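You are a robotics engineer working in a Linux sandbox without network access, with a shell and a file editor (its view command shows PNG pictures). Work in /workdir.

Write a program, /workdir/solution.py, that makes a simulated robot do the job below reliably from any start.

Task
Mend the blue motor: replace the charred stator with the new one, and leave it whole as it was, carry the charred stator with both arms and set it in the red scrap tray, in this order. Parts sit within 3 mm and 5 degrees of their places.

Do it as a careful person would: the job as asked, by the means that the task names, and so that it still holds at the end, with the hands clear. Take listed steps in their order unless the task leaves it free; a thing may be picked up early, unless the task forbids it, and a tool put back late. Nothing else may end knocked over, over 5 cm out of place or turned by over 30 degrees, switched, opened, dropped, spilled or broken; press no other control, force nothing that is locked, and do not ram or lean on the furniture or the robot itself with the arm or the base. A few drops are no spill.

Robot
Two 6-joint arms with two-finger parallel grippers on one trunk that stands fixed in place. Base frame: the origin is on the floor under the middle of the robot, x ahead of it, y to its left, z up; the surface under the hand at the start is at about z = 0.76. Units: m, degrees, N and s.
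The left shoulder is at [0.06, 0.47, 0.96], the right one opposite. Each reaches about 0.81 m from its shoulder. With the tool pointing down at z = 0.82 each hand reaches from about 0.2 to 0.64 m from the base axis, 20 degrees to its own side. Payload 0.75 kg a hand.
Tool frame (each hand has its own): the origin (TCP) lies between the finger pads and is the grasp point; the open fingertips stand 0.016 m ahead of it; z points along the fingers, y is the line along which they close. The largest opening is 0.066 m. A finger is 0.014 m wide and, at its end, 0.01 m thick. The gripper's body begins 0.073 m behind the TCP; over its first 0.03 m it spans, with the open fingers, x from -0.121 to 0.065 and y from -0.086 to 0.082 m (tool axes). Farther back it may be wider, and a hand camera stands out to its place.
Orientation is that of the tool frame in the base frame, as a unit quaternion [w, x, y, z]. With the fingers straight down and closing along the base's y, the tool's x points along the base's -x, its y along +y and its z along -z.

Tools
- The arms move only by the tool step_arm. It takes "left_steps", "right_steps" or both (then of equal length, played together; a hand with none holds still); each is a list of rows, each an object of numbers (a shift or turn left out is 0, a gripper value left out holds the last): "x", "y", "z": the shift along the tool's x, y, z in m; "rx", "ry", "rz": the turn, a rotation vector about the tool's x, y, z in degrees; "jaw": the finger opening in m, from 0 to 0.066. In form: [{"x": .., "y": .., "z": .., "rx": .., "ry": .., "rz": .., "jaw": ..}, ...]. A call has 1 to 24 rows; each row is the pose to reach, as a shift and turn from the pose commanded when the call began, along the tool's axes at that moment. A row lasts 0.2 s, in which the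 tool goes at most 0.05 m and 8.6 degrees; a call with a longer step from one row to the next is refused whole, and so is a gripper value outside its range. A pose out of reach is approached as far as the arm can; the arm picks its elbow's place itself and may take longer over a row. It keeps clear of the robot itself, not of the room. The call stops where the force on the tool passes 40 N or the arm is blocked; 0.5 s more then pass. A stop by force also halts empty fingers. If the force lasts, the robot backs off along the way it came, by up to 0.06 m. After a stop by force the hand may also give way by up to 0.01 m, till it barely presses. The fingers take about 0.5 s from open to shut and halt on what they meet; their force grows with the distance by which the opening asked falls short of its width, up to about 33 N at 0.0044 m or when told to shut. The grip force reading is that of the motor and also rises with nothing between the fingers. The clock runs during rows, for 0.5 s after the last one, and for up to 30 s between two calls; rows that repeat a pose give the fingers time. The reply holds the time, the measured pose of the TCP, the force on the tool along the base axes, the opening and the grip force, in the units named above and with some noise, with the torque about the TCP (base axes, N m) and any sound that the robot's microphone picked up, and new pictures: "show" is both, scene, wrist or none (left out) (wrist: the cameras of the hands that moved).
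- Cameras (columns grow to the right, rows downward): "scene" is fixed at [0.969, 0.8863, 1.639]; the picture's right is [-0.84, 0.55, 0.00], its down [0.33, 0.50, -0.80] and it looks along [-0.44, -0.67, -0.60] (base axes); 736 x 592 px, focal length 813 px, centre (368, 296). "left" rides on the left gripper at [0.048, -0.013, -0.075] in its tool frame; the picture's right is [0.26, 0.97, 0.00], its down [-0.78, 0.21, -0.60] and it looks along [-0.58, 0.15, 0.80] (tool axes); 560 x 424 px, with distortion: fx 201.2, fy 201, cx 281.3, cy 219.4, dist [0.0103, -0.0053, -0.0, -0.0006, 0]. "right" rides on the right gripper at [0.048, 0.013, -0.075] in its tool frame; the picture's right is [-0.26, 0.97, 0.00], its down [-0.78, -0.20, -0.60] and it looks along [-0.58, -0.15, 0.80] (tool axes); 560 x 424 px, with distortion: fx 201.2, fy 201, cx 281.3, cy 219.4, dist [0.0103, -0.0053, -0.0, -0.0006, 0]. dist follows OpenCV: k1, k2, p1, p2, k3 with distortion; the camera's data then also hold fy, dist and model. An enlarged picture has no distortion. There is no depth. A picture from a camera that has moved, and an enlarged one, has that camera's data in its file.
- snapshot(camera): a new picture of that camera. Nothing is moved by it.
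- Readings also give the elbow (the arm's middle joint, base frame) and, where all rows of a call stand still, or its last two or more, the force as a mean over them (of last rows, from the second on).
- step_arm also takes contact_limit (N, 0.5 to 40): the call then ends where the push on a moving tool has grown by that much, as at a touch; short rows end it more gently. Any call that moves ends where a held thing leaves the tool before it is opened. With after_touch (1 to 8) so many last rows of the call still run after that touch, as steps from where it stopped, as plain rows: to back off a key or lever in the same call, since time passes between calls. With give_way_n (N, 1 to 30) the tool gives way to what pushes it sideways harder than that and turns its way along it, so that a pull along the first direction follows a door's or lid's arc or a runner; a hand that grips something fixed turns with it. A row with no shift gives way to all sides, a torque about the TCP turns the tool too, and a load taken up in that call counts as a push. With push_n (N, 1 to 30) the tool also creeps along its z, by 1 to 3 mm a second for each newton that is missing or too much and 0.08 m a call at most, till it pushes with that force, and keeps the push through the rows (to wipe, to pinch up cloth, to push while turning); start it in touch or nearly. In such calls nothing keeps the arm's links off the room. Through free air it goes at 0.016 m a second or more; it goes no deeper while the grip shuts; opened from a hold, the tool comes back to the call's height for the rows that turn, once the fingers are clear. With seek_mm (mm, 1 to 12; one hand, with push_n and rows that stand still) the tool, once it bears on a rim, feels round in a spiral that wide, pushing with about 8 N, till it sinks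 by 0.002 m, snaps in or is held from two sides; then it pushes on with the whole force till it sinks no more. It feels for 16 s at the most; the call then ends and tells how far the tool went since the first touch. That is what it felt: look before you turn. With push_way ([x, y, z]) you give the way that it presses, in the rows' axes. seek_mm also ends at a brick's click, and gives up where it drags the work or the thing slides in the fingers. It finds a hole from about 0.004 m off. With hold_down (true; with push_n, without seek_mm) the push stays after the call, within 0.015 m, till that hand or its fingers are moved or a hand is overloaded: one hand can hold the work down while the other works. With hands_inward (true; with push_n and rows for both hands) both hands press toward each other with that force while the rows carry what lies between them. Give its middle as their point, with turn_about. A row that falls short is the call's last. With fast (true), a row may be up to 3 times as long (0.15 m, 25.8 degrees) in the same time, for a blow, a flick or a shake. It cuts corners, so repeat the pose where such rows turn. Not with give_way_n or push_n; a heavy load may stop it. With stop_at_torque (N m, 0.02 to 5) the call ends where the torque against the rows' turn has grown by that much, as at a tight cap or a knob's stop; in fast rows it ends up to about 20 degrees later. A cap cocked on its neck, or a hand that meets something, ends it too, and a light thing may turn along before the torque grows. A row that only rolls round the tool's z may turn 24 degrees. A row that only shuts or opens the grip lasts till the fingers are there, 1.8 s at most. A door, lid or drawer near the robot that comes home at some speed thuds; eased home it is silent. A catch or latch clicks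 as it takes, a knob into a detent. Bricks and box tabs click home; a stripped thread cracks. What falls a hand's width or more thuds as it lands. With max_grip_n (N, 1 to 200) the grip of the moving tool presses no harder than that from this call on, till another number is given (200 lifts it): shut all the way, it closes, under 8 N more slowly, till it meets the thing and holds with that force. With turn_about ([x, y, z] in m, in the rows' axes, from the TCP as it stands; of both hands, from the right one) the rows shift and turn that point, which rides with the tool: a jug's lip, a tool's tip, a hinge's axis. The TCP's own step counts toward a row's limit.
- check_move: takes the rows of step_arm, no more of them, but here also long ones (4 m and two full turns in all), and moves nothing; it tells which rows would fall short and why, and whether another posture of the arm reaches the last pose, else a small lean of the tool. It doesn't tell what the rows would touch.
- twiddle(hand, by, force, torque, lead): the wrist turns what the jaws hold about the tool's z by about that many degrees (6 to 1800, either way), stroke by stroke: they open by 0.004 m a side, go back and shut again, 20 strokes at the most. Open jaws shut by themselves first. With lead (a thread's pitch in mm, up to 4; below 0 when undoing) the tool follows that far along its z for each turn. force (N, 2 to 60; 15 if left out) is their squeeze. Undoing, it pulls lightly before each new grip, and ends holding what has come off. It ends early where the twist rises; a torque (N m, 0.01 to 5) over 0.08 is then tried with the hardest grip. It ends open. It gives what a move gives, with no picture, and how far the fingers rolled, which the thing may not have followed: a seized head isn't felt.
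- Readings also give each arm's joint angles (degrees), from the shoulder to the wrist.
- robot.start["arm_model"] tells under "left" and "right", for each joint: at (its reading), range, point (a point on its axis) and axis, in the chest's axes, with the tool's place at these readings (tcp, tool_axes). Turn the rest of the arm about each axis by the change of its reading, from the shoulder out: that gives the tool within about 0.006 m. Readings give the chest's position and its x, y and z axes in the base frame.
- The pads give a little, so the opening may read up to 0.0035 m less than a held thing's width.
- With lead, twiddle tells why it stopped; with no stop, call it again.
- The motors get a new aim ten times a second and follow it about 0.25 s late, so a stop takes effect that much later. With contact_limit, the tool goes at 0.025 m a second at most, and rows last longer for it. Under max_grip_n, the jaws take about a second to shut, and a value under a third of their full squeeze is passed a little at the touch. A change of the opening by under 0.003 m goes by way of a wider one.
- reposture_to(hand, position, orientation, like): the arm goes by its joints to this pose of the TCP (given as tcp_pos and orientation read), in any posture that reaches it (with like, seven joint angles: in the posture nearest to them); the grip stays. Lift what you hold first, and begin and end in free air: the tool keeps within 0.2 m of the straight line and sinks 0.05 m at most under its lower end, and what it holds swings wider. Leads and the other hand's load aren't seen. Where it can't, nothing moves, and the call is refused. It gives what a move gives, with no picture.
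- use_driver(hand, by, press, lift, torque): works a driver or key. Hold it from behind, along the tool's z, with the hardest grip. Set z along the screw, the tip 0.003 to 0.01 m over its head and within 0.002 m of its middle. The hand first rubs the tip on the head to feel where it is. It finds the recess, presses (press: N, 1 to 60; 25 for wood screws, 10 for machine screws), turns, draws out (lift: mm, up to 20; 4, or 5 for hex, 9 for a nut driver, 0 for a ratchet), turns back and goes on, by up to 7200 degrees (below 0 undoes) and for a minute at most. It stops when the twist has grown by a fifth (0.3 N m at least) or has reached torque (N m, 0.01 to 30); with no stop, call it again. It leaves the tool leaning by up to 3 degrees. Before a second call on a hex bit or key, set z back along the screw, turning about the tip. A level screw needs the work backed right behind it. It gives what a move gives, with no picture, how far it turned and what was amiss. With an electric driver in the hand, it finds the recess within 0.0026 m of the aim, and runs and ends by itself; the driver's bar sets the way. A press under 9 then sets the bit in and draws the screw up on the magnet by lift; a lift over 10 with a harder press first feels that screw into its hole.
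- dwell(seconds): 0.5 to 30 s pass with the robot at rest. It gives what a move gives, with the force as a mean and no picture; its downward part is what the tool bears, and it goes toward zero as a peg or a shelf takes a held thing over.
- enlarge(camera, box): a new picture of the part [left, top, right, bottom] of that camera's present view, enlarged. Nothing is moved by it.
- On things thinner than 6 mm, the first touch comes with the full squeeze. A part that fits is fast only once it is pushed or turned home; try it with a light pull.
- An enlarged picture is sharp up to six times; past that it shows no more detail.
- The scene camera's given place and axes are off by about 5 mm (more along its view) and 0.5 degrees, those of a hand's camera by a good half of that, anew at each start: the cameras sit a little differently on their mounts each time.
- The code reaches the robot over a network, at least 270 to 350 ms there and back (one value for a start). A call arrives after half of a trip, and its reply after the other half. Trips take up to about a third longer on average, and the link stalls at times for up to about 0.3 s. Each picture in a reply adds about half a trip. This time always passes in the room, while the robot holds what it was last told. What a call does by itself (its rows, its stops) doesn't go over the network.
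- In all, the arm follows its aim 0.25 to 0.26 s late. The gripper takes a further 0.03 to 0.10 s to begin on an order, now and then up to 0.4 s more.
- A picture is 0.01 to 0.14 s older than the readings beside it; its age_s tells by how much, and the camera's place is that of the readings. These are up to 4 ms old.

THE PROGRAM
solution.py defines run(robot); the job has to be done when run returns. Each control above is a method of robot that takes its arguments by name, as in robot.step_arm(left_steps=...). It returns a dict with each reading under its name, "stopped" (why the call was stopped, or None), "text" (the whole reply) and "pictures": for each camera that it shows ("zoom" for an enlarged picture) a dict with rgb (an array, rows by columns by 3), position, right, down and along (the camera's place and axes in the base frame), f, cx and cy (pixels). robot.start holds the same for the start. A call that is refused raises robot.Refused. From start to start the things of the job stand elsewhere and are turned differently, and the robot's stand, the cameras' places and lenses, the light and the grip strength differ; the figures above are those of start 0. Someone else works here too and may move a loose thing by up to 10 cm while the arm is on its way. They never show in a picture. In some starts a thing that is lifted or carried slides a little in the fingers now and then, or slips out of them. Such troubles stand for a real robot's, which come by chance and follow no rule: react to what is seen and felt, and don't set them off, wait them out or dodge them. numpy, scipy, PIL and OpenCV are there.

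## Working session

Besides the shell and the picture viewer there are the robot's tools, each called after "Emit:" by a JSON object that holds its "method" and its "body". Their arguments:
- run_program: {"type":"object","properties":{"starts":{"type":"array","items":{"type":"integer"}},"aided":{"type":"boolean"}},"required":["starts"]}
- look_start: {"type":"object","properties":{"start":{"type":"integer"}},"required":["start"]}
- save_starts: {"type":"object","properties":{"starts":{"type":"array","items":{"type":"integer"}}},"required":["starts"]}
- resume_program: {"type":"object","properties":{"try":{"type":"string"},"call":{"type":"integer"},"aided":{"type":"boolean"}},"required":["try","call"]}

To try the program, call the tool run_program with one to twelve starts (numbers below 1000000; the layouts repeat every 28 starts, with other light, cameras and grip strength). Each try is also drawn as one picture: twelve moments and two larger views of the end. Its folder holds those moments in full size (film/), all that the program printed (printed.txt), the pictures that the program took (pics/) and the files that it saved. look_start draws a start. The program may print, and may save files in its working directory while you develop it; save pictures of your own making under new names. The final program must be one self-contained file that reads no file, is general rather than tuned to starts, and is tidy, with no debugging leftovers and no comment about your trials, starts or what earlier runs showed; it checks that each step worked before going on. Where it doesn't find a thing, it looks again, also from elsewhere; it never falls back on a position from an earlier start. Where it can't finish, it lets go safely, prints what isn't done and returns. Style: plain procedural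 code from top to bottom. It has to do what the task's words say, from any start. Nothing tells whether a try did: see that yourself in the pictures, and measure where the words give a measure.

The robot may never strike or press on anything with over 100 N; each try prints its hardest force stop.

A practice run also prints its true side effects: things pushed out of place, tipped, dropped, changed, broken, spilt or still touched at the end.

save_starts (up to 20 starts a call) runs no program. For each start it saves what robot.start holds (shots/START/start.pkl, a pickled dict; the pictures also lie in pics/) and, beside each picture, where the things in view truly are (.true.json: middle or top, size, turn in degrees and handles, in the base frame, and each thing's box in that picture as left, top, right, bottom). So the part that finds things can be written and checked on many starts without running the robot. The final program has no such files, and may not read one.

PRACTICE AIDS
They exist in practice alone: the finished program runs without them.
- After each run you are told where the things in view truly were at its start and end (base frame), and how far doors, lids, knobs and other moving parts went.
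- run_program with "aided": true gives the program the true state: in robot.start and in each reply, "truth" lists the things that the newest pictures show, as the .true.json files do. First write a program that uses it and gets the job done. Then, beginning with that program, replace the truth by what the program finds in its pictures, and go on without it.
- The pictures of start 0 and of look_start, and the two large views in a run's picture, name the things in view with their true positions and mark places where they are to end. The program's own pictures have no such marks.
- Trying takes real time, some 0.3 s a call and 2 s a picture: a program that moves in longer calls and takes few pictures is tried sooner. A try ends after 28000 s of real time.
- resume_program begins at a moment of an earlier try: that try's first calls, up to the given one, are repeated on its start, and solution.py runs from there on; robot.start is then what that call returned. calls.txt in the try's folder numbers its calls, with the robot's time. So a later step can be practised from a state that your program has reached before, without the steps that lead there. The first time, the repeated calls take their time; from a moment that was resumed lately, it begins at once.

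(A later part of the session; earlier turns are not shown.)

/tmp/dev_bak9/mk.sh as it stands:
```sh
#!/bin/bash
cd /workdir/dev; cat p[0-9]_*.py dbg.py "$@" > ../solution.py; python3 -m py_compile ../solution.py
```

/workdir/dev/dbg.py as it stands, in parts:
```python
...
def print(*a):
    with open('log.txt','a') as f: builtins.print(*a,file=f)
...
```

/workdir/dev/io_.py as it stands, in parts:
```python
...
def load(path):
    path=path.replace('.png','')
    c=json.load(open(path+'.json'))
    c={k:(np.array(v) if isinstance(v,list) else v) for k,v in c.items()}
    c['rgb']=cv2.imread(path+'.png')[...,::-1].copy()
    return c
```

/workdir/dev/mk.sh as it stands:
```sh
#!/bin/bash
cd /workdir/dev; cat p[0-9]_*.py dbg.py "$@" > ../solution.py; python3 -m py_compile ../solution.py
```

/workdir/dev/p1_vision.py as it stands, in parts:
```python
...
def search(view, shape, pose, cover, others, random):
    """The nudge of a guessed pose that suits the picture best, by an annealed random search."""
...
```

```bash
cd /workdir; dev/mk.sh e0.py; wc -l solution.py; cat dev/s2.sh
```

```text
1704 solution.py
#!/bin/bash
# s2.sh PREFIX: compact steps and troubles
cd /workdir; dev/st.sh $(ls runs | grep ^$1) | python3 -c "
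import sys,re
for l in sys.stdin:
    if l.startswith('##'): print(l.strip(),end=' '); continue
    out=[];last=None;n=0;tr=False
    for it in l.strip().split(';'):
        m=re.match(r'([a-z_]+)@(\d+)',it)
        if m:
            if m[1]==last:
                n+=1
                if n==2 and not tr: out.append('|'+m[1][:9]); tr=True
                if n>=2: out.append('+'+m[2])
            else: n=0;tr=False
            last=m[1];at=m[2]
        elif 'heard: pop' in it or 'heard: snap' in it or 'left over' in it or not it.strip(): continue
        else:
            if not tr: out.append('|'+last[:9]+'@'+at); tr=True
            out.append('['+it.strip()[:70]+']')
    print(' '.join(out),'END',last,at)
"
```

Emit:
{"method": "run_program", "body": {"starts": [309,311,312,314,316,318,320,322,323,324,325,327], "aided": true}}

```text
start 309: the program ran to its end; ended at 942 s after 545 calls; force stops 1, the hardest at 40 N; side effects: none; picture: runs/056_start309/film.png
truly, at the start (base frame, m): blue fan bottom cover middle [0.522, -0.182, 0.778], turned -88.0 degrees; new stator middle [0.529, 0.029, 0.853], turned -81.0 degrees; blue fan top cover middle [0.522, -0.182, 0.818], turned -88.0 degrees; charred stator middle [0.522, -0.182, 0.837], turned -88.0 degrees; scrap top [0.507, 0.23, 0.764], turned -91.0 degrees; stator rest middle [0.529, 0.029, 0.775], turned -81.0 degrees; red scrap tray middle [0.507, 0.23, 0.777], turned -91.0 degrees; black cone middle [0.46, -0.83, 0.778], turned -90.0 degrees; cone holder middle [0.49, -0.83, 0.768], turned 0.0 degrees; brass thumb nut middle [0.52, -0.83, 0.783], turned -90.0 degrees; sample former set middle [0.54, -0.735, 0.823], turned -90.0 degrees; wire brush middle [0.685, 0.17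, 0.78], turned 87.0 degrees
truly, at the end (base frame, m): blue fan bottom cover middle [0.523, -0.181, 0.778], turned -88.0 degrees; new stator middle [0.523, -0.181, 0.837], turned -87.0 degrees; blue fan top cover middle [0.523, -0.181, 0.818], turned -87.0 degrees; charred stator middle [0.497, 0.214, 0.836], turned -56.0 degrees; scrap top [0.51, 0.232, 0.764], turned -90.0 degrees; red scrap tray middle [0.51, 0.232, 0.777], turned -90.0 degrees
truly, parts that move: tare key slides from 0 (shut) to 2 (open) mm: -0 at the start, -0 to -0 on the way, -0 at the end; turn counter turns from 0 (shut) to 360 (open) degrees: 0 at the start, 0 to 0 on the way, 0 at the end; combination pliers handle turns from 0 (shut) to 32 (open) degrees: 0 at the start, 0 to 0 on the way, 0 at the end

start 311: the program ran to its end; ended at 953 s after 562 calls; force stops 0; side effects: none; picture: runs/056_start311/film.png
truly, at the start (base frame, m): blue fan bottom cover middle [0.486, -0.246, 0.778], turned -73.0 degrees; new stator middle [0.515, -0.017, 0.853], turned -97.0 degrees; blue fan top cover middle [0.486, -0.246, 0.818], turned -73.0 degrees; charred stator middle [0.486, -0.246, 0.837], turned -73.0 degrees; scrap top [0.519, 0.297, 0.764], turned -97.0 degrees; stator rest middle [0.515, -0.017, 0.775], turned -97.0 degrees; red scrap tray middle [0.519, 0.297, 0.777], turned -97.0 degrees; wire brush middle [0.685, 0.17, 0.78], turned 87.0 degrees
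truly, at the end (base frame, m): blue fan bottom cover middle [0.49, -0.249, 0.778], turned -80.0 degrees; new stator middle [0.49, -0.249, 0.837], turned -79.0 degrees; blue fan top cover middle [0.49, -0.249, 0.818], turned -77.0 degrees; charred stator middle [0.514, 0.277, 0.836], turned -64.0 degrees; scrap top [0.523, 0.3, 0.764], turned -96.0 degrees; red scrap tray middle [0.523, 0.3, 0.777], turned -96.0 degrees
truly, parts that move: tare key slides from 0 (shut) to 2 (open) mm: -0 at the start, -0 to -0 on the way, -0 at the end; turn counter turns from 0 (shut) to 360 (open) degrees: 0 at the start, 0 to 0 on the way, 0 at the end; combination pliers handle turns from 0 (shut) to 32 (open) degrees: 0 at the start, 0 to 0 on the way, 0 at the end

start 312: the program ran to its end; ended at 439 s after 241 calls; force stops 0; side effects: none; picture: runs/056_start312/film.png
truly, at the start (base frame, m): blue fan bottom cover middle [0.502, -0.203, 0.778], turned -94.0 degrees; new stator middle [0.524, 0.006, 0.853], turned -78.0 degrees; blue fan top cover middle [0.502, -0.203, 0.818], turned -94.0 degrees; charred stator middle [0.502, -0.203, 0.837], turned -94.0 degrees; scrap top [0.528, 0.239, 0.764], turned -78.0 degrees; stator rest middle [0.524, 0.006, 0.775], turned -78.0 degrees; red scrap tray middle [0.528, 0.239, 0.777], turned -78.0 degrees; black cone middle [0.46, -0.83, 0.778], turned -90.0 degrees; cone holder middle [0.49, -0.83, 0.768], turned 0.0 degrees; brass thumb nut middle [0.52, -0.83, 0.783], turned -90.0 degrees; sample former set middle [0.54, -0.735, 0.823], turned -90.0 degrees; wire brush middle [0.685, 0.17, 0.78], turned 87.0 degrees
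truly, at the end (base frame, m): blue fan bottom cover middle [0.502, -0.203, 0.778], turned -94.0 degrees; new stator middle [0.524, 0.006, 0.853], turned -78.0 degrees; blue fan top cover middle [0.502, -0.203, 0.818], turned -94.0 degrees; charred stator middle [0.502, -0.203, 0.837], turned -94.0 degrees; scrap top [0.528, 0.239, 0.764], turned -78.0 degrees; red scrap tray middle [0.528, 0.239, 0.777], turned -78.0 degrees
truly, parts that move: tare key slides from 0 (shut) to 2 (open) mm: -0 at the start, -0 to -0 on the way, -0 at the end

start 314: the program ran to its end; ended at 856 s after 500 calls; force stops 0; side effects: none; picture: runs/056_start314/film.png
truly, at the start (base frame, m): blue fan bottom cover middle [0.508, -0.211, 0.778], turned -95.0 degrees; new stator middle [0.51, 0.016, 0.853], turned -128.0 degrees; blue fan top cover middle [0.508, -0.211, 0.818], turned -95.0 degrees; charred stator middle [0.508, -0.211, 0.837], turned -95.0 degrees; scrap top [0.547, 0.282, 0.764], turned -91.0 degrees; stator rest middle [0.51, 0.016, 0.775], turned -128.0 degrees; red scrap tray middle [0.547, 0.282, 0.777], turned -91.0 degrees; grey fan top cover middle [0.758, -0.378, 0.833], turned 130.0 degrees; grey fan stator middle [0.758, -0.378, 0.853], turned 130.0 degrees; grey fan bottom cover middle [0.758, -0.378, 0.794], turned 130.0 degrees; tare key middle [0.704, -0.142, 0.781], slid to -0.0 (shut 0.0, open 0.002); wire brush middle [0.685, 0.17, 0.78], turned 87.0 degrees; notebook middle [0.79, -0.341, 0.768], turned 50.0 degrees
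truly, at the end (base frame, m): blue fan bottom cover middle [0.509, -0.207, 0.778], turned -95.0 degrees; new stator middle [0.509, -0.207, 0.837], turned -96.0 degrees; blue fan top cover middle [0.509, -0.207, 0.818], turned -96.0 degrees; charred stator middle [0.532, 0.253, 0.836], turned -75.0 degrees; scrap top [0.542, 0.275, 0.764], turned -92.0 degrees; red scrap tray middle [0.542, 0.275, 0.777], turned -92.0 degrees
truly, parts that move: tare key slides from 0 (shut) to 2 (open) mm: -0 at the start, -0 to -0 on the way, -0 at the end; turn counter turns from 0 (shut) to 360 (open) degrees: 0 at the start, 0 to 0 on the way, 0 at the end; combination pliers handle turns from 0 (shut) to 32 (open) degrees: 0 at the start, 0 to 0 on the way, 0 at the end

start 316: the program ran to its end; ended at 916 s after 543 calls; force stops 0; side effects: none; picture: runs/056_start316/film.png
truly, at the start (base frame, m): blue fan bottom cover middle [0.558, -0.193, 0.778], turned -92.0 degrees; new stator middle [0.571, -0.004, 0.853], turned -91.0 degrees; blue fan top cover middle [0.558, -0.193, 0.818], turned -92.0 degrees; charred stator middle [0.558, -0.193, 0.837], turned -92.0 degrees; scrap top [0.581, 0.194, 0.764], turned -82.0 degrees; stator rest middle [0.571, -0.004, 0.775], turned -91.0 degrees; red scrap tray middle [0.581, 0.194, 0.777], turned -82.0 degrees
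truly, at the end (base frame, m): blue fan bottom cover middle [0.555, -0.19, 0.778], turned -94.0 degrees; new stator middle [0.555, -0.19, 0.837], turned -96.0 degrees; blue fan top cover middle [0.555, -0.19, 0.818], turned -95.0 degrees; charred stator middle [0.569, 0.164, 0.836], turned -65.0 degrees; scrap top [0.578, 0.186, 0.764], turned -83.0 degrees; red scrap tray middle [0.578, 0.186, 0.777], turned -83.0 degrees
truly, parts that move: tare key slides from 0 (shut) to 2 (open) mm: -0 at the start, -0 to -0 on the way, -0 at the end; turn counter turns from 0 (shut) to 360 (open) degrees: 0 at the start, 0 to 0 on the way, 0 at the end; combination pliers handle turns from 0 (shut) to 32 (open) degrees: 0 at the start, 0 to 0 on the way, 0 at the end

start 318: the program ran to its end; ended at 869 s after 487 calls; force stops 0; side effects: none; picture: runs/056_start318/film.png
truly, at the start (base frame, m): blue fan bottom cover middle [0.551, -0.234, 0.778], turned -95.0 degrees; new stator middle [0.53, 0.024, 0.853], turned -94.0 degrees; blue fan top cover middle [0.551, -0.234, 0.818], turned -95.0 degrees; charred stator middle [0.551, -0.234, 0.837], turned -95.0 degrees; scrap top [0.592, 0.274, 0.764], turned -88.0 degrees; stator rest middle [0.53, 0.024, 0.775], turned -94.0 degrees; red scrap tray middle [0.592, 0.274, 0.777], turned -88.0 degrees
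truly, at the end (base frame, m): blue fan bottom cover middle [0.549, -0.227, 0.778], turned -96.0 degrees; new stator middle [0.549, -0.226, 0.837], turned -96.0 degrees; blue fan top cover middle [0.549, -0.227, 0.818], turned -95.0 degrees; charred stator middle [0.582, 0.25, 0.836], turned -64.0 degrees; scrap top [0.593, 0.271, 0.764], turned -87.0 degrees; red scrap tray middle [0.593, 0.271, 0.777], turned -87.0 degrees
truly, parts that move: tare key slides from 0 (shut) to 2 (open) mm: -0 at the start, -0 to -0 on the way, -0 at the end; turn counter turns from 0 (shut) to 360 (open) degrees: 0 at the start, 0 to 0 on the way, 0 at the end

start 320: the program ran to its end; ended at 878 s after 505 calls; force stops 0; side effects: none; picture: runs/056_start320/film.png
truly, at the start (base frame, m): blue fan bottom cover middle [0.497, -0.227, 0.778], turned -87.0 degrees; new stator middle [0.506, 0.002, 0.853], turned -98.0 degrees; blue fan top cover middle [0.497, -0.227, 0.818], turned -87.0 degrees; charred stator middle [0.497, -0.227, 0.837], turned -87.0 degrees; scrap top [0.515, 0.277, 0.764], turned -82.0 degrees; stator rest middle [0.506, 0.002, 0.775], turned -98.0 degrees; red scrap tray middle [0.515, 0.277, 0.777], turned -82.0 degrees; wire brush middle [0.685, 0.17, 0.78], turned 87.0 degrees
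truly, at the end (base frame, m): blue fan bottom cover middle [0.499, -0.227, 0.778], turned -85.0 degrees; new stator middle [0.499, -0.227, 0.837], turned -83.0 degrees; blue fan top cover middle [0.499, -0.227, 0.818], turned -85.0 degrees; charred stator middle [0.504, 0.248, 0.836], turned -57.0 degrees; scrap top [0.513, 0.274, 0.764], turned -82.0 degrees; red scrap tray middle [0.513, 0.274, 0.777], turned -82.0 degrees
truly, parts that move: tare key slides from 0 (shut) to 2 (open) mm: -0 at the start, -0 to -0 on the way, -0 at the end; turn counter turns from 0 (shut) to 360 (open) degrees: 0 at the start, 0 to 0 on the way, 0 at the end; combination pliers handle turns from 0 (shut) to 32 (open) degrees: 0 at the start, 0 to 0 on the way, 0 at the end

start 322: the program ran to its end; ended at 935 s after 521 calls; force stops 1, the hardest at 40 N; side effects: none; picture: runs/056_start322/film.png
truly, at the start (base frame, m): blue fan bottom cover middle [0.566, -0.216, 0.778], turned -90.0 degrees; new stator middle [0.536, 0.012, 0.853], turned -92.0 degrees; blue fan top cover middle [0.566, -0.216, 0.818], turned -90.0 degrees; charred stator middle [0.566, -0.216, 0.837], turned -90.0 degrees; scrap top [0.564, 0.222, 0.764], turned -90.0 degrees; stator rest middle [0.536, 0.012, 0.775], turned -92.0 degrees; red scrap tray middle [0.564, 0.222, 0.777], turned -90.0 degrees; wire brush middle [0.735, 0.12, 0.78], turned 87.0 degrees
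truly, at the end (base frame, m): blue fan bottom cover middle [0.568, -0.221, 0.778], turned -91.0 degrees; new stator middle [0.568, -0.221, 0.837], turned -91.0 degrees; blue fan top cover middle [0.568, -0.221, 0.818], turned -91.0 degrees; charred stator middle [0.55, 0.19, 0.836], turned -69.0 degrees; scrap top [0.56, 0.214, 0.764], turned -91.0 degrees; red scrap tray middle [0.56, 0.214, 0.777], turned -91.0 degrees
truly, parts that move: tare key slides from 0 (shut) to 2 (open) mm: -0 at the start, -0 to -0 on the way, -0 at the end; turn counter turns from 0 (shut) to 360 (open) degrees: 0 at the start, 0 to 0 on the way, 0 at the end; combination pliers handle turns from 0 (shut) to 32 (open) degrees: 0 at the start, 0 to 0 on the way, 0 at the end

start 323: the program ran to its end; ended at 888 s after 490 calls; force stops 0; side effects: none; picture: runs/056_start323/film.png
truly, at the start (base frame, m): blue fan bottom cover middle [0.549, -0.24, 0.778], turned -98.0 degrees; new stator middle [0.568, -0.021, 0.853], turned -106.0 degrees; blue fan top cover middle [0.549, -0.24, 0.818], turned -98.0 degrees; charred stator middle [0.549, -0.24, 0.837], turned -98.0 degrees; scrap top [0.59, 0.228, 0.764], turned -95.0 degrees; stator rest middle [0.568, -0.021, 0.775], turned -106.0 degrees; red scrap tray middle [0.59, 0.228, 0.777], turned -95.0 degrees; tare key middle [0.754, -0.192, 0.781], slid to -0.0 (shut 0.0, open 0.002); wire brush middle [0.735, 0.12, 0.78], turned 87.0 degrees
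truly, at the end (base frame, m): blue fan bottom cover middle [0.552, -0.241, 0.778], turned -99.0 degrees; new stator middle [0.552, -0.241, 0.837], turned -99.0 degrees; blue fan top cover middle [0.552, -0.241, 0.818], turned -98.0 degrees; charred stator middle [0.581, 0.209, 0.836], turned -72.0 degrees; scrap top [0.593, 0.23, 0.764], turned -95.0 degrees; red scrap tray middle [0.593, 0.23, 0.777], turned -95.0 degrees
truly, parts that move: tare key slides from 0 (shut) to 2 (open) mm: -0 at the start, -0 to -0 on the way, -0 at the end; turn counter turns from 0 (shut) to 360 (open) degrees: 0 at the start, 0 to 0 on the way, 0 at the end; combination pliers handle turns from 0 (shut) to 32 (open) degrees: 0 at the start, 0 to 0 on the way, 0 at the end

start 324: the program ran to its end; ended at 906 s after 508 calls; force stops 0; side effects: none; picture: runs/056_start324/film.png
truly, at the start (base frame, m): blue fan bottom cover middle [0.585, -0.268, 0.778], turned -109.0 degrees; new stator middle [0.571, -0.017, 0.853], turned -76.0 degrees; blue fan top cover middle [0.585, -0.268, 0.818], turned -109.0 degrees; charred stator middle [0.585, -0.268, 0.837], turned -109.0 degrees; scrap top [0.616, 0.275, 0.764], turned -92.0 degrees; stator rest middle [0.571, -0.017, 0.775], turned -76.0 degrees; red scrap tray middle [0.616, 0.275, 0.777], turned -92.0 degrees
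truly, at the end (base frame, m): blue fan bottom cover middle [0.587, -0.274, 0.778], turned -112.0 degrees; new stator middle [0.588, -0.274, 0.837], turned -111.0 degrees; blue fan top cover middle [0.587, -0.274, 0.818], turned -112.0 degrees; charred stator middle [0.61, 0.246, 0.836], turned -92.0 degrees; scrap top [0.619, 0.27, 0.764], turned -91.0 degrees; red scrap tray middle [0.619, 0.27, 0.777], turned -91.0 degrees
truly, parts that move: tare key slides from 0 (shut) to 2 (open) mm: -0 at the start, -0 to -0 on the way, -0 at the end; turn counter turns from 0 (shut) to 360 (open) degrees: 0 at the start, 0 to 0 on the way, 0 at the end

start 325: the program ran to its end; ended at 903 s after 492 calls; force stops 0; side effects: none; picture: runs/056_start325/film.png
truly, at the start (base frame, m): blue fan bottom cover middle [0.56, -0.219, 0.778], turned -89.0 degrees; new stator middle [0.558, -0.013, 0.853], turned -81.0 degrees; blue fan top cover middle [0.56, -0.219, 0.818], turned -89.0 degrees; charred stator middle [0.559, -0.219, 0.837], turned -89.0 degrees; scrap top [0.572, 0.24, 0.764], turned -86.0 degrees; stator rest middle [0.558, -0.013, 0.775], turned -81.0 degrees; red scrap tray middle [0.572, 0.24, 0.777], turned -86.0 degrees; tare key middle [0.754, -0.192, 0.781], slid to -0.0 (shut 0.0, open 0.002)
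truly, at the end (base frame, m): blue fan bottom cover middle [0.556, -0.213, 0.778], turned -84.0 degrees; new stator middle [0.556, -0.213, 0.837], turned -84.0 degrees; blue fan top cover middle [0.556, -0.213, 0.818], turned -86.0 degrees; charred stator middle [0.565, 0.216, 0.836], turned -67.0 degrees; scrap top [0.575, 0.238, 0.764], turned -85.0 degrees; red scrap tray middle [0.575, 0.238, 0.777], turned -85.0 degrees
truly, parts that move: tare key slides from 0 (shut) to 2 (open) mm: -0 at the start, -0 to -0 on the way, -0 at the end; combination pliers handle turns from 0 (shut) to 32 (open) degrees: 0 at the start, 0 to 0 on the way, 0 at the end; turn counter turns from 0 (shut) to 360 (open) degrees: 0 at the start, 0 to 0 on the way, 0 at the end

start 327: the program ran to its end; ended at 877 s after 478 calls; force stops 0; side effects: none; picture: runs/056_start327/film.png
truly, at the start (base frame, m): blue fan bottom cover middle [0.56, -0.247, 0.778], turned -93.0 degrees; new stator middle [0.521, -0.017, 0.853], turned -75.0 degrees; blue fan top cover middle [0.56, -0.247, 0.818], turned -93.0 degrees; charred stator middle [0.56, -0.247, 0.837], turned -93.0 degrees; scrap top [0.575, 0.21, 0.764], turned -99.0 degrees; stator rest middle [0.521, -0.017, 0.775], turned -75.0 degrees; red scrap tray middle [0.575, 0.21, 0.777], turned -99.0 degrees; wire brush middle [0.735, 0.12, 0.78], turned 87.0 degrees
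truly, at the end (base frame, m): blue fan bottom cover middle [0.563, -0.253, 0.778], turned -91.0 degrees; new stator middle [0.563, -0.253, 0.837], turned -91.0 degrees; blue fan top cover middle [0.563, -0.253, 0.818], turned -93.0 degrees; charred stator middle [0.563, 0.18, 0.836], turned -78.0 degrees; scrap top [0.574, 0.2, 0.764], turned -100.0 degrees; red scrap tray middle [0.574, 0.2, 0.777], turned -100.0 degrees
truly, parts that move: tare key slides from 0 (shut) to 2 (open) mm: -0 at the start, -0 to -0 on the way, -0 at the end; turn counter turns from 0 (shut) to 360 (open) degrees: 0 at the start, 0 to 0 on the way, 0 at the end
```

```bash
cd /workdir; dev/s2.sh 056; echo; head -c 5000 runs/056_start312/log.txt | cut -c1-200
```

```text
## 056_start309 |close_mot@243 [STOP 456.6 stopped in row 1 (right hand): the force on the tool passed] [the commanded pose i] [STOP 467.5 stopped in row 9 (right hand): the held thing left the tool] [the commanded pose is now the measured one] [Trouble: the cover slipped out of the fingers] +359 END end 545
## 056_start311 |close_mot@217 [STOP 409.5 stopped in row 7 (right hand): the held thing left the tool] [the commanded pose is now the measured one] [Trouble: the cover slipped out of the fingers] [Trouble: the right hand doesn't see the cover] +257 [STOP 472.0 stopped in row 13 (right hand): the held thing left the too] [the commanded pose is now the measured one] [Trouble: the cover slipped out of the fingers] +283 [STOP 519.2 stopped in row 7 (right hand): the held thing left the tool] [the commanded pose is now the measured one] [Trouble: the cover slipped out of the fingers] +313 +375 END end 562
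## 056_start312 |get_beari@0 [Trouble: the new stator has moved] [Trouble: the new stator has moved] +61 [Trouble: the new stator has moved] +91 [Trouble: the new stator has moved] +121 [Trouble: the new stator has moved] +151 [Trouble: the new stator has moved] +181 [Trouble: the new stator has moved] +211 [Trouble: the new stator has moved] |end@241 [Not done: finding the new stator, making room beside the tray, making ] END end 241
## 056_start314 |clear_res +358 |tray_home@461 [left hand out of reach, approached as far as the arm can: row 1 (row 1] [short by 0.0 m and 3.0 degree] END end 500
## 056_start316 |push_rest +77 |close_mot@266 [Trouble: the right hand doesn't see the cover] +336 END end 543
## 056_start318  END end 487
## 056_start320 |close_mot@241 [Trouble: the right hand doesn't see the cover] +317 END end 505
## 056_start322 |take_out_@107 [STOP 236.7 stopped in row 5 (right hand): the held thing left the tool] [the commanded pose is now the measured one] [STOP 253.5 stopped in row 3 (left hand): the force on the tool passed ] [the commanded pose is] END end 521
## 056_start323 |close_mot@223 [Trouble: the right hand doesn't see the cover] +295 END end 490
## 056_start324  END end 508
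## 056_start325 |motor_hom +323 END end 492
## 056_start327  END end 478

   fingers left 0.0661 [ 0.1 -0.9  2. ] 0.99
   fingers right 0.0659 [0.4 3.3 0. ] 0.97
== get_bearings call 0 t=0.0 top  [ 0.502 -0.203  0.796] y-94 t0 | bott [ 0.502 -0.203  0.76 ] y-94 t0 | char [ 0.502  -0.203   0.7645] y-94 t0 | new  [0.524  0.006  0.7805] y-78 t0 | rest [0.524 0.00
   V 1 c5 scene stator 0.16 [0.4722 0.2468 0.7893] lean [0. 0.]
   V 2 c5 scene stator 0.28 [0.4718 0.2368 0.7872] lean [-8.3  9.2]
   V 3 c6 scene stator 0.13 [0.4842 0.1417 0.7817] lean [ 0. -0.]
   V 4 c6 scene stator 0.28 [0.4882 0.1511 0.7829] lean [  2.3 -18.8]
   V 5 c7 scene stator 0.11 [0.5434 0.252  0.7845] lean [0. 0.]
   V 6 c7 scene stator 0.23 [0.5543 0.241  0.7943] lean [21.8 10. ]
   fingers right 0.0659 [-0.2  2.7  0.2] 0.99
   V 7 c11 hand stator 1.03 [0.5105 0.0058 0.7775] lean [0.2 0.3]
   FOUND new stator [0.5115 0.0068 0.781 ] y-89.9 t0.0 T new  [0.524  0.006  0.7805] y-78 t0
   fingers left 0.0397 [-0.4 -1.9  0.5] 0.85
   V 8 c15 hand stator 1.17 [0.524  0.001  0.7899] lean [-0.5  1.8]
   fingers right 0.0399 [0.6 2.9 0.7] 0.99
   V 9 c16 hand stator 1.06 [ 0.5243 -0.0015  0.7751] lean [1.  0.7]
   fingers left 0.0397 [-1.5 -1.1  1.1] 0.93
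   V 10 c18 hand stator 1.06 [0.5249 0.008  0.7858] lean [-0.1 -0.2]
   fingers right 0.0399 [0.3 2.6 0.3] 0.98
   V 11 c19 hand stator 1.04 [ 0.5282 -0.0004  0.7774] lean [0.2 0.3]
   V 12 c20 scene stator 0.52 0.51 0.51 [0.5321 0.0053 0.7862] lean [ 0. -0.]
   V 13 c20 scene stator 0.49 0.49 0.52 [0.5282 0.0014 0.788 ] lean [0.4 1.9]
   V 14 c22 scene stator 0.49 0.49 0.50 [0.5356 0.0094 0.7809] lean [ 0. -0.]
   V 15 c22 scene stator 0.47 0.46 0.56 [0.5342 0.0064 0.7827] lean [-0.6  1.4]
   V 16 c23 scene stator 0.25 [0.4704 0.2427 0.7906] lean [-0.  0.]
   V 17 c23 scene stator 0.21 [0.4758 0.239  0.8018] lean [-8.6 31.6]
   V 18 c24 scene stator 0.46 0.46 0.46 [ 0.5232 -0.0838  0.7796] lean [-0.  0.]
   V 19 c24 scene stator 0.55 0.57 0.53 [ 0.5287 -0.0783  0.7769] lean [-3.7 -5.5]
   fingers right 0.0659 [ 0.1  2.5 -0.1] 0.99
   V 20 c31 hand stator 0.97 0.96 0.95 [0.5167 0.0112 0.7823] lean [-0.  -0.4]
   FOUND new stator [0.5165 0.0082 0.781 ] y-89.7 t0.0 T new  [0.524  0.006  0.7805] y-78 t0
Trouble: the new stator has moved
== get_bearings call 31 t=55.8 top  [ 0.502 -0.203  0.796] y-94 t0 | bott [ 0.502 -0.203  0.76 ] y-94 t0 | char [ 0.502  -0.203   0.7645] y-94 t0 | new  [0.524  0.006  0.7805] y-78 t0 | rest [0.524 0.
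   V 21 c33 scene stator 0.45 0.45 0.46 [0.5342 0.0088 0.7822] lean [-0.1  0. ]
   V 22 c33 scene stator 0.46 0.46 0.46 [0.5335 0.0071 0.7843] lean [-0.4 -0.1]
   V 23 c35 scene stator 0.15 [0.4717 0.2455 0.7902] lean [0. 0.]
   V 24 c35 scene stator 0.27 [0.4726 0.2374 0.7872] lean [-5.3  8.8]
   V 25 c36 scene stator 0.14 [0.4875 0.1427 0.7833] lean [ 0. -0.]
   V 26 c36 scene stator 0.27 [0.4883 0.1511 0.7829] lean [  2.3 -18.8]
   V 27 c37 scene stator 0.11 [0.5432 0.2516 0.7846] lean [0. 0.]
   V 28 c37 scene stator 0.23 [0.5547 0.2431 0.7929] lean [21.9 11.9]
   fingers right 0.0659 [0.1 3.3 0.2] 0.99
   V 29 c41 hand stator 1.05 [0.5101 0.006  0.7786] lean [-0.3  0.3]
   FOUND new stator [0.507  0.0068 0.781 ] y-90.1 t0.0 T new  [0.524  0.006  0.7805] y-78 t0
   fingers left 0.0397 [-0.6 -2.   0.6] 0.85
   V 30 c45 hand stator 1.11 [0.5236 0.0002 0.7892] lean [-0.6  1.9]
   fingers right 0.0398 [1.3 2.6 0.6] 0.98
   V 31 c46 hand stator 1.03 [ 0.5234 -0.0017  0.774 ] lean [1.5 0.9]
   fingers left 0.0397 [-1.5 -1.8  1.6] 0.9
   V 32 c48 hand stator 1.10 [0.5249 0.0082 0.7856] lean [-0.1 -0.2]
   fingers right 0.0398 [-0.6  2.7  0.2] 0.96
   V 33 c49 hand stator 1.06 [0.5288 0.0001 0.7775] lean [0.2 0.4]
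   V 34 c50 scene stator 0.59 0.59 0.57 [0.5292 0.0026 0.7897] lean [0. 0.]
   V 35 c50 scene stator 0.51 0.50 0.49 [ 0.5316 -0.002   0.7821] lean [1.6 7.3]
   V 36 c52 scene stator 0.54 0.53 0.53 [0.5317 0.0053 0.7864] lean [-0.  0.]
   V 37 c52 scene stator 0.57 0.54 0.55 [0.5356 0.0007 0.7786] lean [1.2 7.7]
   V 38 c53 scene stator 0.26 [0.4699 0.2413 0.7885] lean [0. 0.]
   V 39 c53 scene stator 0.20 [0.4535 0.231  0.7917] lean [-10.5  31.1]
   V 40 c54 scene stator 0.43 0.44 0.46 [ 0.5252 -0.0826  0.7772] lean [-0. -0.]
   V 41 c54 scene stator 0.54 0.57 0.57 [ 0.5271 -0.0799  0.7784] lean [-3.3 -4.6]
   fingers right 0.0659 [-0.1  2.6  0.1] 1.0
   V 42 c61 hand stator 1.04 [0.5196 0.0129 0.783 ] lean [-0.3 -0.2]
   FOUND new stator [0.5178 0.0121 0.781 ] y-90.0 t0.0 T new  [0.524  0.006  0.7805] y-78 t0
Trouble: the new stator has moved
== get_bearings call 61 t=109.5 top  [ 0.502 -0.203  0.796] y-94 t0 | bott [ 0.502 -0.203  0.76 ] y-94 t0 | char [ 0.502  -0.203   0.7645] y-94 t0 | new  [0.524  0.006  0.7805] y-78 t0 | rest [0.524 0
   V 43 c63 scene stator 0.45 0.45 0.45 [0.5352 0.0102 0.7808] lean [-0.  0.]
   V 44 c63 scene stator 0.44 0.45 0.42 [0.5335 0.006
```

```bash
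cd /workdir/runs/056_start312; ls pics | head -20; python3 -c "
import cv2,numpy as np,glob
a=cv2.imread(sorted(glob.glob('pics/*scene.png'))[0]);b=cv2.imread('v012.jpg')
b=cv2.resize(b,(736,592));cv2.imwrite('/tmp/m.png',np.hstack([a,b]))"
```

```text
000_left.json
000_left.png
000_right.json
000_right.png
000_scene.json
000_scene.png
004_scene.json
004_scene.png
005_scene.json
005_scene.png
006_zoom.json
006_zoom.png
007_zoom.json
007_zoom.png
008_zoom.json
008_zoom.png
012_right.json
012_right.png
018_left.json
018_left.png
```

View /tmp/m.png

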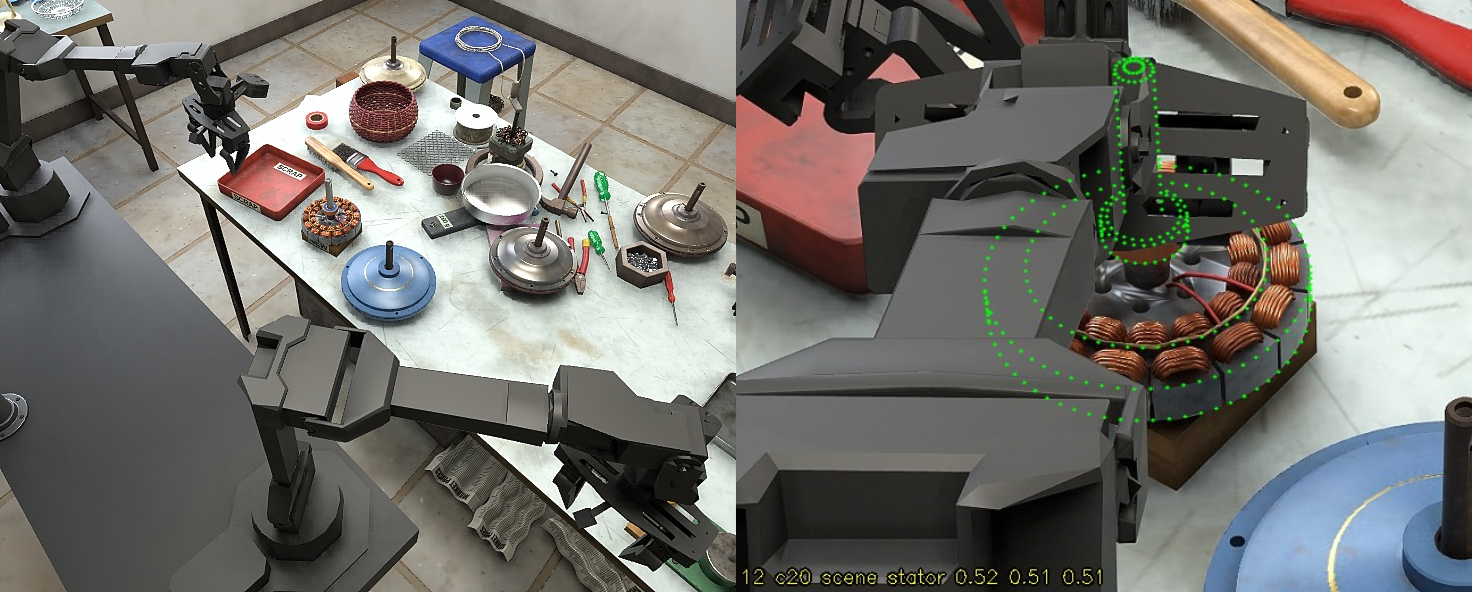

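```bash
cd /workdir; cat runs/056_start312/pics/000_scene.json; echo; python3 - <<'E'
import glob,json,re,numpy as np
seen={}
for f in glob.glob('runs/*/pics/000_scene.json')+glob.glob('shots/*/pics/000_scene.json')+glob.glob('shots/*/pics/*scene.json'):
    s=int(re.search(r'(?:start|shots/)(\d+)',f)[1]);d=json.load(open(f))
    seen[s]=d
print(len(seen))
rows=[]
for s,d in seen.items():
    p=np.array(d['position']);a=np.array(d['along']);t=p+a*(0.76-p[2])/a[2]
    rows.append((round(np.degrees(np.arctan2(p[1],p[0]-0.53))),s,s%28,p.round(2),round(d['f']),t[:2].round(2)))
for r in sorted(rows,key=lambda r:r[0]): print(*r)
E
```

```text
{"position": [-0.0484, -0.7437, 1.7009], "right": [0.7342, -0.679, 0.0], "down": [-0.5255, -0.5682, -0.6333], "along": [0.43, 0.4649, -0.7739], "f": 573.9, "cx": 368.0, "cy": 296.0, "age_s": 0.067}
93
-128 312 4 [-0.05 -0.74  1.7 ] 574 [ 0.47 -0.18]
-74 309 1 [ 0.8  -0.97  1.55] 694 [ 0.12 -0.09]
-71 221 25 [ 0.85 -0.93  1.57] 651 [ 0.13 -0.07]
-70 22 22 [ 0.95 -1.19  1.81] 813 [ 0.15 -0.01]
-69 6 6 [ 0.77 -0.62  1.41] 612 [0.38 0.05]
-61 325 17 [ 0.8  -0.48  1.57] 571 [0.44 0.04]
-57 115 3 [ 0.83 -0.45  1.6 ] 558 [0.39 0.02]
-50 100 16 [ 1.17 -0.76  1.71] 813 [0.43 0.  ]
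-47 324 16 [ 1.07 -0.58  1.38] 646 [ 0.45 -0.01]
-45 110 26 [ 1.01 -0.48  1.36] 704 [0.32 0.03]
-42 5 5 [ 1.24 -0.64  1.53] 556 [ 0.19 -0.2 ]
-40 26 26 [ 1.04 -0.43  1.36] 710 [0.32 0.04]
-38 111 27 [ 0.95 -0.33  1.54] 695 [ 0.33 -0.05]
-38 105 21 [ 1.05 -0.41  1.44] 672 [0.4  0.03]
-37 20 20 [ 0.98 -0.34  1.53] 641 [0.41 0.02]
-29 214 18 [ 1.05 -0.29  1.48] 728 [0.32 0.05]
-21 112 0 [ 1.02 -0.19  1.6 ] 726 [0.35 0.02]
-19 15 15 [ 1.14 -0.21  1.47] 787 [0.37 0.01]
-15 207 11 [ 1.2  -0.18  1.39] 708 [ 0.22 -0.09]
-11 117 5 [ 1.04 -0.1   1.54] 813 [0.34 0.02]
-11 120 8 [ 1.15 -0.12  1.9 ] 813 [ 0.37 -0.02]
-8 37 9 [ 1.17 -0.09  1.42] 784 [ 0.3  -0.07]
-7 322 14 [ 1.07 -0.07  1.54] 813 [ 0.36 -0.01]
-7 9 9 [ 1.21 -0.08  1.36] 777 [ 0.26 -0.08]
-7 25 25 [ 1.1  -0.06  1.5 ] 775 [0.29 0.05]
-4 226 2 [ 1.18 -0.04  1.39] 709 [0.21 0.01]
-3 314 6 [ 1.15 -0.03  1.44] 727 [0.26 0.01]
2 113 1 [1.48 0.03 1.52] 813 [ 0.19 -0.02]
2 23 23 [1.02 0.01 1.59] 787 [ 0.33 -0.02]
4 38 10 [1.16 0.04 1.5 ] 721 [ 0.39 -0.02]
6 107 23 [1.06 0.06 1.55] 773 [ 0.33 -0.03]
8 126 14 [1.26 0.11 1.53] 658 [ 0.27 -0.19]
10 127 15 [1.15 0.11 1.48] 731 [ 0.35 -0.06]
12 104 20 [1.29 0.17 1.44] 670 [ 0.26 -0.18]
15 327 19 [1.21 0.18 1.35] 723 [ 0.3 -0.1]
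16 116 4 [1.1  0.16 1.46] 762 [ 0.29 -0.05]
22 311 3 [1.02 0.19 1.6 ] 666 [ 0.31 -0.03]
22 123 11 [1.13 0.24 1.42] 638 [ 0.26 -0.12]
23 10 10 [1.18 0.28 1.39] 696 [ 0.33 -0.06]
23 12 12 [1.13 0.26 1.41] 704 [ 0.26 -0.05]
25 27 27 [1.06 0.25 1.45] 716 [ 0.29 -0.09]
29 216 20 [1.13 0.33 1.38] 725 [ 0.32 -0.09]
29 19 19 [1.01 0.27 1.55] 701 [ 0.34 -0.09]
33 14 14 [1.06 0.35 1.45] 731 [ 0.33 -0.08]
34 224 0 [0.93 0.27 1.65] 666 [ 0.34 -0.02]
34 29 1 [0.94 0.27 1.57] 754 [ 0.31 -0.05]
34 18 18 [1.02 0.33 1.53] 694 [ 0.3  -0.02]
35 203 7 [0.95 0.29 1.57] 733 [ 0.31 -0.04]
35 122 10 [1.05 0.37 1.51] 696 [ 0.34 -0.05]
35 39 11 [0.98 0.31 1.54] 641 [ 0.29 -0.1 ]
36 31 3 [1.31 0.57 1.64] 813 [ 0.26 -0.08]
37 218 22 [1.02 0.37 1.51] 722 [ 0.32 -0.02]
37 13 13 [1.07 0.4  1.42] 716 [ 0.3  -0.04]
38 212 16 [1.04 0.39 1.56] 668 [ 0.4  -0.06]
38 17 17 [0.96 0.34 1.57] 694 [ 0.34 -0.07]
38 1 1 [1.26 0.56 1.61] 813 [ 0.27 -0.1 ]
44 103 19 [0.93 0.38 1.56] 735 [ 0.36 -0.08]
44 36 8 [0.86 0.31 1.61] 750 [ 0.38 -0.07]
46 102 18 [0.98 0.46 1.5 ] 715 [ 0.29 -0.03]
46 8 8 [0.99 0.47 1.41] 792 [ 0.34 -0.12]
48 21 21 [0.94 0.46 1.51] 744 [ 0.36 -0.07]
48 4 4 [0.92 0.44 1.51] 723 [ 0.29 -0.08]
49 205 9 [0.91 0.43 1.48] 680 [ 0.33 -0.15]
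49 7 7 [0.96 0.5  1.42] 751 [ 0.29 -0.08]
50 124 12 [0.85 0.38 1.62] 713 [ 0.31 -0.03]
50 11 11 [0.88 0.42 1.54] 668 [ 0.29 -0.11]
51 121 9 [0.87 0.42 1.52] 693 [ 0.35 -0.13]
53 2 2 [0.8  0.36 1.65] 694 [ 0.32 -0.01]
53 24 24 [1.06 0.71 1.71] 813 [ 0.3  -0.09]
53 16 16 [0.98 0.6  1.43] 717 [ 0.39 -0.08]
54 119 7 [0.84 0.43 1.58] 738 [ 0.31 -0.05]
54 30 2 [0.79 0.37 1.66] 693 [ 0.32 -0.01]
55 28 0 [0.88 0.49 1.55] 712 [ 0.32 -0.05]
56 128 16 [0.89 0.53 1.57] 665 [ 0.41 -0.06]
56 323 15 [0.91 0.56 1.42] 719 [ 0.36 -0.1 ]
57 108 24 [0.86 0.51 1.51] 746 [ 0.3  -0.07]
59 114 2 [0.88 0.57 1.93] 813 [ 0.34 -0.03]
59 3 3 [0.86 0.55 1.54] 715 [ 0.31 -0.04]
62 34 6 [0.84 0.6  1.46] 685 [ 0.32 -0.05]
63 316 8 [0.76 0.46 1.56] 704 [ 0.4  -0.07]
63 209 13 [0.92 0.76 1.81] 813 [ 0.36 -0.03]
63 35 7 [0.84 0.61 1.42] 731 [ 0.31 -0.08]
64 318 10 [0.8  0.54 1.57] 655 [ 0.4  -0.03]
64 109 25 [0.8  0.55 1.54] 688 [ 0.34 -0.03]
64 0 0 [0.97 0.89 1.64] 813 [ 0.33 -0.1 ]
65 33 5 [0.94 0.86 1.61] 813 [ 0.36 -0.12]
66 320 12 [0.79 0.58 1.51] 691 [ 0.31 -0.04]
68 32 4 [0.75 0.56 1.52] 697 [ 0.34 -0.05]
69 101 17 [0.83 0.78 1.8 ] 813 [ 0.41 -0.07]
72 125 13 [0.75 0.69 1.39] 640 [ 0.33 -0.04]
73 201 5 [0.74 0.66 1.39] 653 [ 0.37 -0.1 ]
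75 106 22 [0.71 0.71 1.42] 646 [ 0.34 -0.04]
80 118 6 [0.65 0.7  1.44] 620 [ 0.35 -0.05]
```

Emit:
{"method": "save_starts", "body": {"starts": [400,401,402,403,404,405,406,407,408,409,410,411,412,413,414,415,416,417,418,419]}}

```text
shots/400: start.pkl, pics/000_scene.true.json, pics/000_right.true.json, pics/000_left.true.json
shots/401: start.pkl, pics/000_scene.true.json, pics/000_right.true.json, pics/000_left.true.json
shots/402: start.pkl, pics/000_scene.true.json, pics/000_right.true.json, pics/000_left.true.json
shots/403: start.pkl, pics/000_scene.true.json, pics/000_right.true.json, pics/000_left.true.json
shots/404: start.pkl, pics/000_scene.true.json, pics/000_right.true.json, pics/000_left.true.json
shots/405: start.pkl, pics/000_scene.true.json, pics/000_right.true.json, pics/000_left.true.json
shots/406: start.pkl, pics/000_scene.true.json, pics/000_right.true.json, pics/000_left.true.json
shots/407: start.pkl, pics/000_scene.true.json, pics/000_right.true.json, pics/000_left.true.json
shots/408: start.pkl, pics/000_scene.true.json, pics/000_right.true.json, pics/000_left.true.json
shots/409: start.pkl, pics/000_scene.true.json, pics/000_right.true.json, pics/000_left.true.json
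shots/410: start.pkl, pics/000_scene.true.json, pics/000_right.true.json, pics/000_left.true.json
shots/411: start.pkl, pics/000_scene.true.json, pics/000_right.true.json, pics/000_left.true.json
shots/412: start.pkl, pics/000_scene.true.json, pics/000_right.true.json, pics/000_left.true.json
shots/413: start.pkl, pics/000_scene.true.json, pics/000_right.true.json, pics/000_left.true.json
shots/414: start.pkl, pics/000_scene.true.json, pics/000_right.true.json, pics/000_left.true.json
shots/415: start.pkl, pics/000_scene.true.json, pics/000_right.true.json, pics/000_left.true.json
shots/416: start.pkl, pics/000_scene.true.json, pics/000_right.true.json, pics/000_left.true.json
shots/417: start.pkl, pics/000_scene.true.json, pics/000_right.true.json, pics/000_left.true.json
shots/418: start.pkl, pics/000_scene.true.json, pics/000_right.true.json, pics/000_left.true.json
shots/419: start.pkl, pics/000_scene.true.json, pics/000_right.true.json, pics/000_left.true.json
```

Emit:
{"method": "save_starts", "body": {"starts": [420,421,422,423,424,425,426,427,428,429,430,431,432,433,434,435,436,437,438,439]}}

```text
shots/420: start.pkl, pics/000_scene.true.json, pics/000_right.true.json, pics/000_left.true.json
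shots/421: start.pkl, pics/000_scene.true.json, pics/000_right.true.json, pics/000_left.true.json
shots/422: start.pkl, pics/000_scene.true.json, pics/000_right.true.json, pics/000_left.true.json
shots/423: start.pkl, pics/000_scene.true.json, pics/000_right.true.json, pics/000_left.true.json
shots/424: start.pkl, pics/000_scene.true.json, pics/000_right.true.json, pics/000_left.true.json
shots/425: start.pkl, pics/000_scene.true.json, pics/000_right.true.json, pics/000_left.true.json
shots/426: start.pkl, pics/000_scene.true.json, pics/000_right.true.json, pics/000_left.true.json
shots/427: start.pkl, pics/000_scene.true.json, pics/000_right.true.json, pics/000_left.true.json
shots/428: start.pkl, pics/000_scene.true.json, pics/000_right.true.json, pics/000_left.true.json
shots/429: start.pkl, pics/000_scene.true.json, pics/000_right.true.json, pics/000_left.true.json
shots/430: start.pkl, pics/000_scene.true.json, pics/000_right.true.json, pics/000_left.true.json
shots/431: start.pkl, pics/000_scene.true.json, pics/000_right.true.json, pics/000_left.true.json
shots/432: start.pkl, pics/000_scene.true.json, pics/000_right.true.json, pics/000_left.true.json
shots/433: start.pkl, pics/000_scene.true.json, pics/000_right.true.json, pics/000_left.true.json
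shots/434: start.pkl, pics/000_scene.true.json, pics/000_right.true.json, pics/000_left.true.json
shots/435: start.pkl, pics/000_scene.true.json, pics/000_right.true.json, pics/000_left.true.json
shots/436: start.pkl, pics/000_scene.true.json, pics/000_right.true.json, pics/000_left.true.json
shots/437: start.pkl, pics/000_scene.true.json, pics/000_right.true.json, pics/000_left.true.json
shots/438: start.pkl, pics/000_scene.true.json, pics/000_right.true.json, pics/000_left.true.json
shots/439: start.pkl, pics/000_scene.true.json, pics/000_right.true.json, pics/000_left.true.json
```

Emit:
{"method": "save_starts", "body": {"starts": [440,441,442,443,444,445,446,447,448,449,450,451,452,453,454,455,456,457,458,459]}}

```text
shots/440: start.pkl, pics/000_scene.true.json, pics/000_right.true.json, pics/000_left.true.json
shots/441: start.pkl, pics/000_scene.true.json, pics/000_right.true.json, pics/000_left.true.json
shots/442: start.pkl, pics/000_scene.true.json, pics/000_right.true.json, pics/000_left.true.json
shots/443: start.pkl, pics/000_scene.true.json, pics/000_right.true.json, pics/000_left.true.json
shots/444: start.pkl, pics/000_scene.true.json, pics/000_right.true.json, pics/000_left.true.json
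shots/445: start.pkl, pics/000_scene.true.json, pics/000_right.true.json, pics/000_left.true.json
shots/446: start.pkl, pics/000_scene.true.json, pics/000_right.true.json, pics/000_left.true.json
shots/447: start.pkl, pics/000_scene.true.json, pics/000_right.true.json, pics/000_left.true.json
shots/448: start.pkl, pics/000_scene.true.json, pics/000_right.true.json, pics/000_left.true.json
shots/449: start.pkl, pics/000_scene.true.json, pics/000_right.true.json, pics/000_left.true.json
shots/450: start.pkl, pics/000_scene.true.json, pics/000_right.true.json, pics/000_left.true.json
shots/451: start.pkl, pics/000_scene.true.json, pics/000_right.true.json, pics/000_left.true.json
shots/452: start.pkl, pics/000_scene.true.json, pics/000_right.true.json, pics/000_left.true.json
shots/453: start.pkl, pics/000_scene.true.json, pics/000_right.true.json, pics/000_left.true.json
shots/454: start.pkl, pics/000_scene.true.json, pics/000_right.true.json, pics/000_left.true.json
shots/455: start.pkl, pics/000_scene.true.json, pics/000_right.true.json, pics/000_left.true.json
shots/456: start.pkl, pics/000_scene.true.json, pics/000_right.true.json, pics/000_left.true.json
shots/457: start.pkl, pics/000_scene.true.json, pics/000_right.true.json, pics/000_left.true.json
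shots/458: start.pkl, pics/000_scene.true.json, pics/000_right.true.json, pics/000_left.true.json
shots/459: start.pkl, pics/000_scene.true.json, pics/000_right.true.json, pics/000_left.true.json
```

Emit:
{"method": "save_starts", "body": {"starts": [460,461,462,463,464,465,466,467,468,469,470,471,472,473,474,475,476,477,478,479]}}

```text
shots/460: start.pkl, pics/000_scene.true.json, pics/000_right.true.json, pics/000_left.true.json
shots/461: start.pkl, pics/000_scene.true.json, pics/000_right.true.json, pics/000_left.true.json
shots/462: start.pkl, pics/000_scene.true.json, pics/000_right.true.json, pics/000_left.true.json
shots/463: start.pkl, pics/000_scene.true.json, pics/000_right.true.json, pics/000_left.true.json
shots/464: start.pkl, pics/000_scene.true.json, pics/000_right.true.json, pics/000_left.true.json
shots/465: start.pkl, pics/000_scene.true.json, pics/000_right.true.json, pics/000_left.true.json
shots/466: start.pkl, pics/000_scene.true.json, pics/000_right.true.json, pics/000_left.true.json
shots/467: start.pkl, pics/000_scene.true.json, pics/000_right.true.json, pics/000_left.true.json
shots/468: start.pkl, pics/000_scene.true.json, pics/000_right.true.json, pics/000_left.true.json
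shots/469: start.pkl, pics/000_scene.true.json, pics/000_right.true.json, pics/000_left.true.json
shots/470: start.pkl, pics/000_scene.true.json, pics/000_right.true.json, pics/000_left.true.json
shots/471: start.pkl, pics/000_scene.true.json, pics/000_right.true.json, pics/000_left.true.json
shots/472: start.pkl, pics/000_scene.true.json, pics/000_right.true.json, pics/000_left.true.json
shots/473: start.pkl, pics/000_scene.true.json, pics/000_right.true.json, pics/000_left.true.json
shots/474: start.pkl, pics/000_scene.true.json, pics/000_right.true.json, pics/000_left.true.json
shots/475: start.pkl, pics/000_scene.true.json, pics/000_right.true.json, pics/000_left.true.json
shots/476: start.pkl, pics/000_scene.true.json, pics/000_right.true.json, pics/000_left.true.json
shots/477: start.pkl, pics/000_scene.true.json, pics/000_right.true.json, pics/000_left.true.json
shots/478: start.pkl, pics/000_scene.true.json, pics/000_right.true.json, pics/000_left.true.json
shots/479: start.pkl, pics/000_scene.true.json, pics/000_right.true.json, pics/000_left.true.json
```

Emit:
{"method": "save_starts", "body": {"starts": [480,481,482,483,484,485,486,487,488,489,490,491,492,493,494,495,496,497,498,499]}}

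```text
shots/480: start.pkl, pics/000_scene.true.json, pics/000_right.true.json, pics/000_left.true.json
shots/481: start.pkl, pics/000_scene.true.json, pics/000_right.true.json, pics/000_left.true.json
shots/482: start.pkl, pics/000_scene.true.json, pics/000_right.true.json, pics/000_left.true.json
shots/483: start.pkl, pics/000_scene.true.json, pics/000_right.true.json, pics/000_left.true.json
shots/484: start.pkl, pics/000_scene.true.json, pics/000_right.true.json, pics/000_left.true.json
shots/485: start.pkl, pics/000_scene.true.json, pics/000_right.true.json, pics/000_left.true.json
shots/486: start.pkl, pics/000_scene.true.json, pics/000_right.true.json, pics/000_left.true.json
shots/487: start.pkl, pics/000_scene.true.json, pics/000_right.true.json, pics/000_left.true.json
shots/488: start.pkl, pics/000_scene.true.json, pics/000_right.true.json, pics/000_left.true.json
shots/489: start.pkl, pics/000_scene.true.json, pics/000_right.true.json, pics/000_left.true.json
shots/490: start.pkl, pics/000_scene.true.json, pics/000_right.true.json, pics/000_left.true.json
shots/491: start.pkl, pics/000_scene.true.json, pics/000_right.true.json, pics/000_left.true.json
shots/492: start.pkl, pics/000_scene.true.json, pics/000_right.true.json, pics/000_left.true.json
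shots/493: start.pkl, pics/000_scene.true.json, pics/000_right.true.json, pics/000_left.true.json
shots/494: start.pkl, pics/000_scene.true.json, pics/000_right.true.json, pics/000_left.true.json
shots/495: start.pkl, pics/000_scene.true.json, pics/000_right.true.json, pics/000_left.true.json
shots/496: start.pkl, pics/000_scene.true.json, pics/000_right.true.json, pics/000_left.true.json
shots/497: start.pkl, pics/000_scene.true.json, pics/000_right.true.json, pics/000_left.true.json
shots/498: start.pkl, pics/000_scene.true.json, pics/000_right.true.json, pics/000_left.true.json
shots/499: start.pkl, pics/000_scene.true.json, pics/000_right.true.json, pics/000_left.true.json
```

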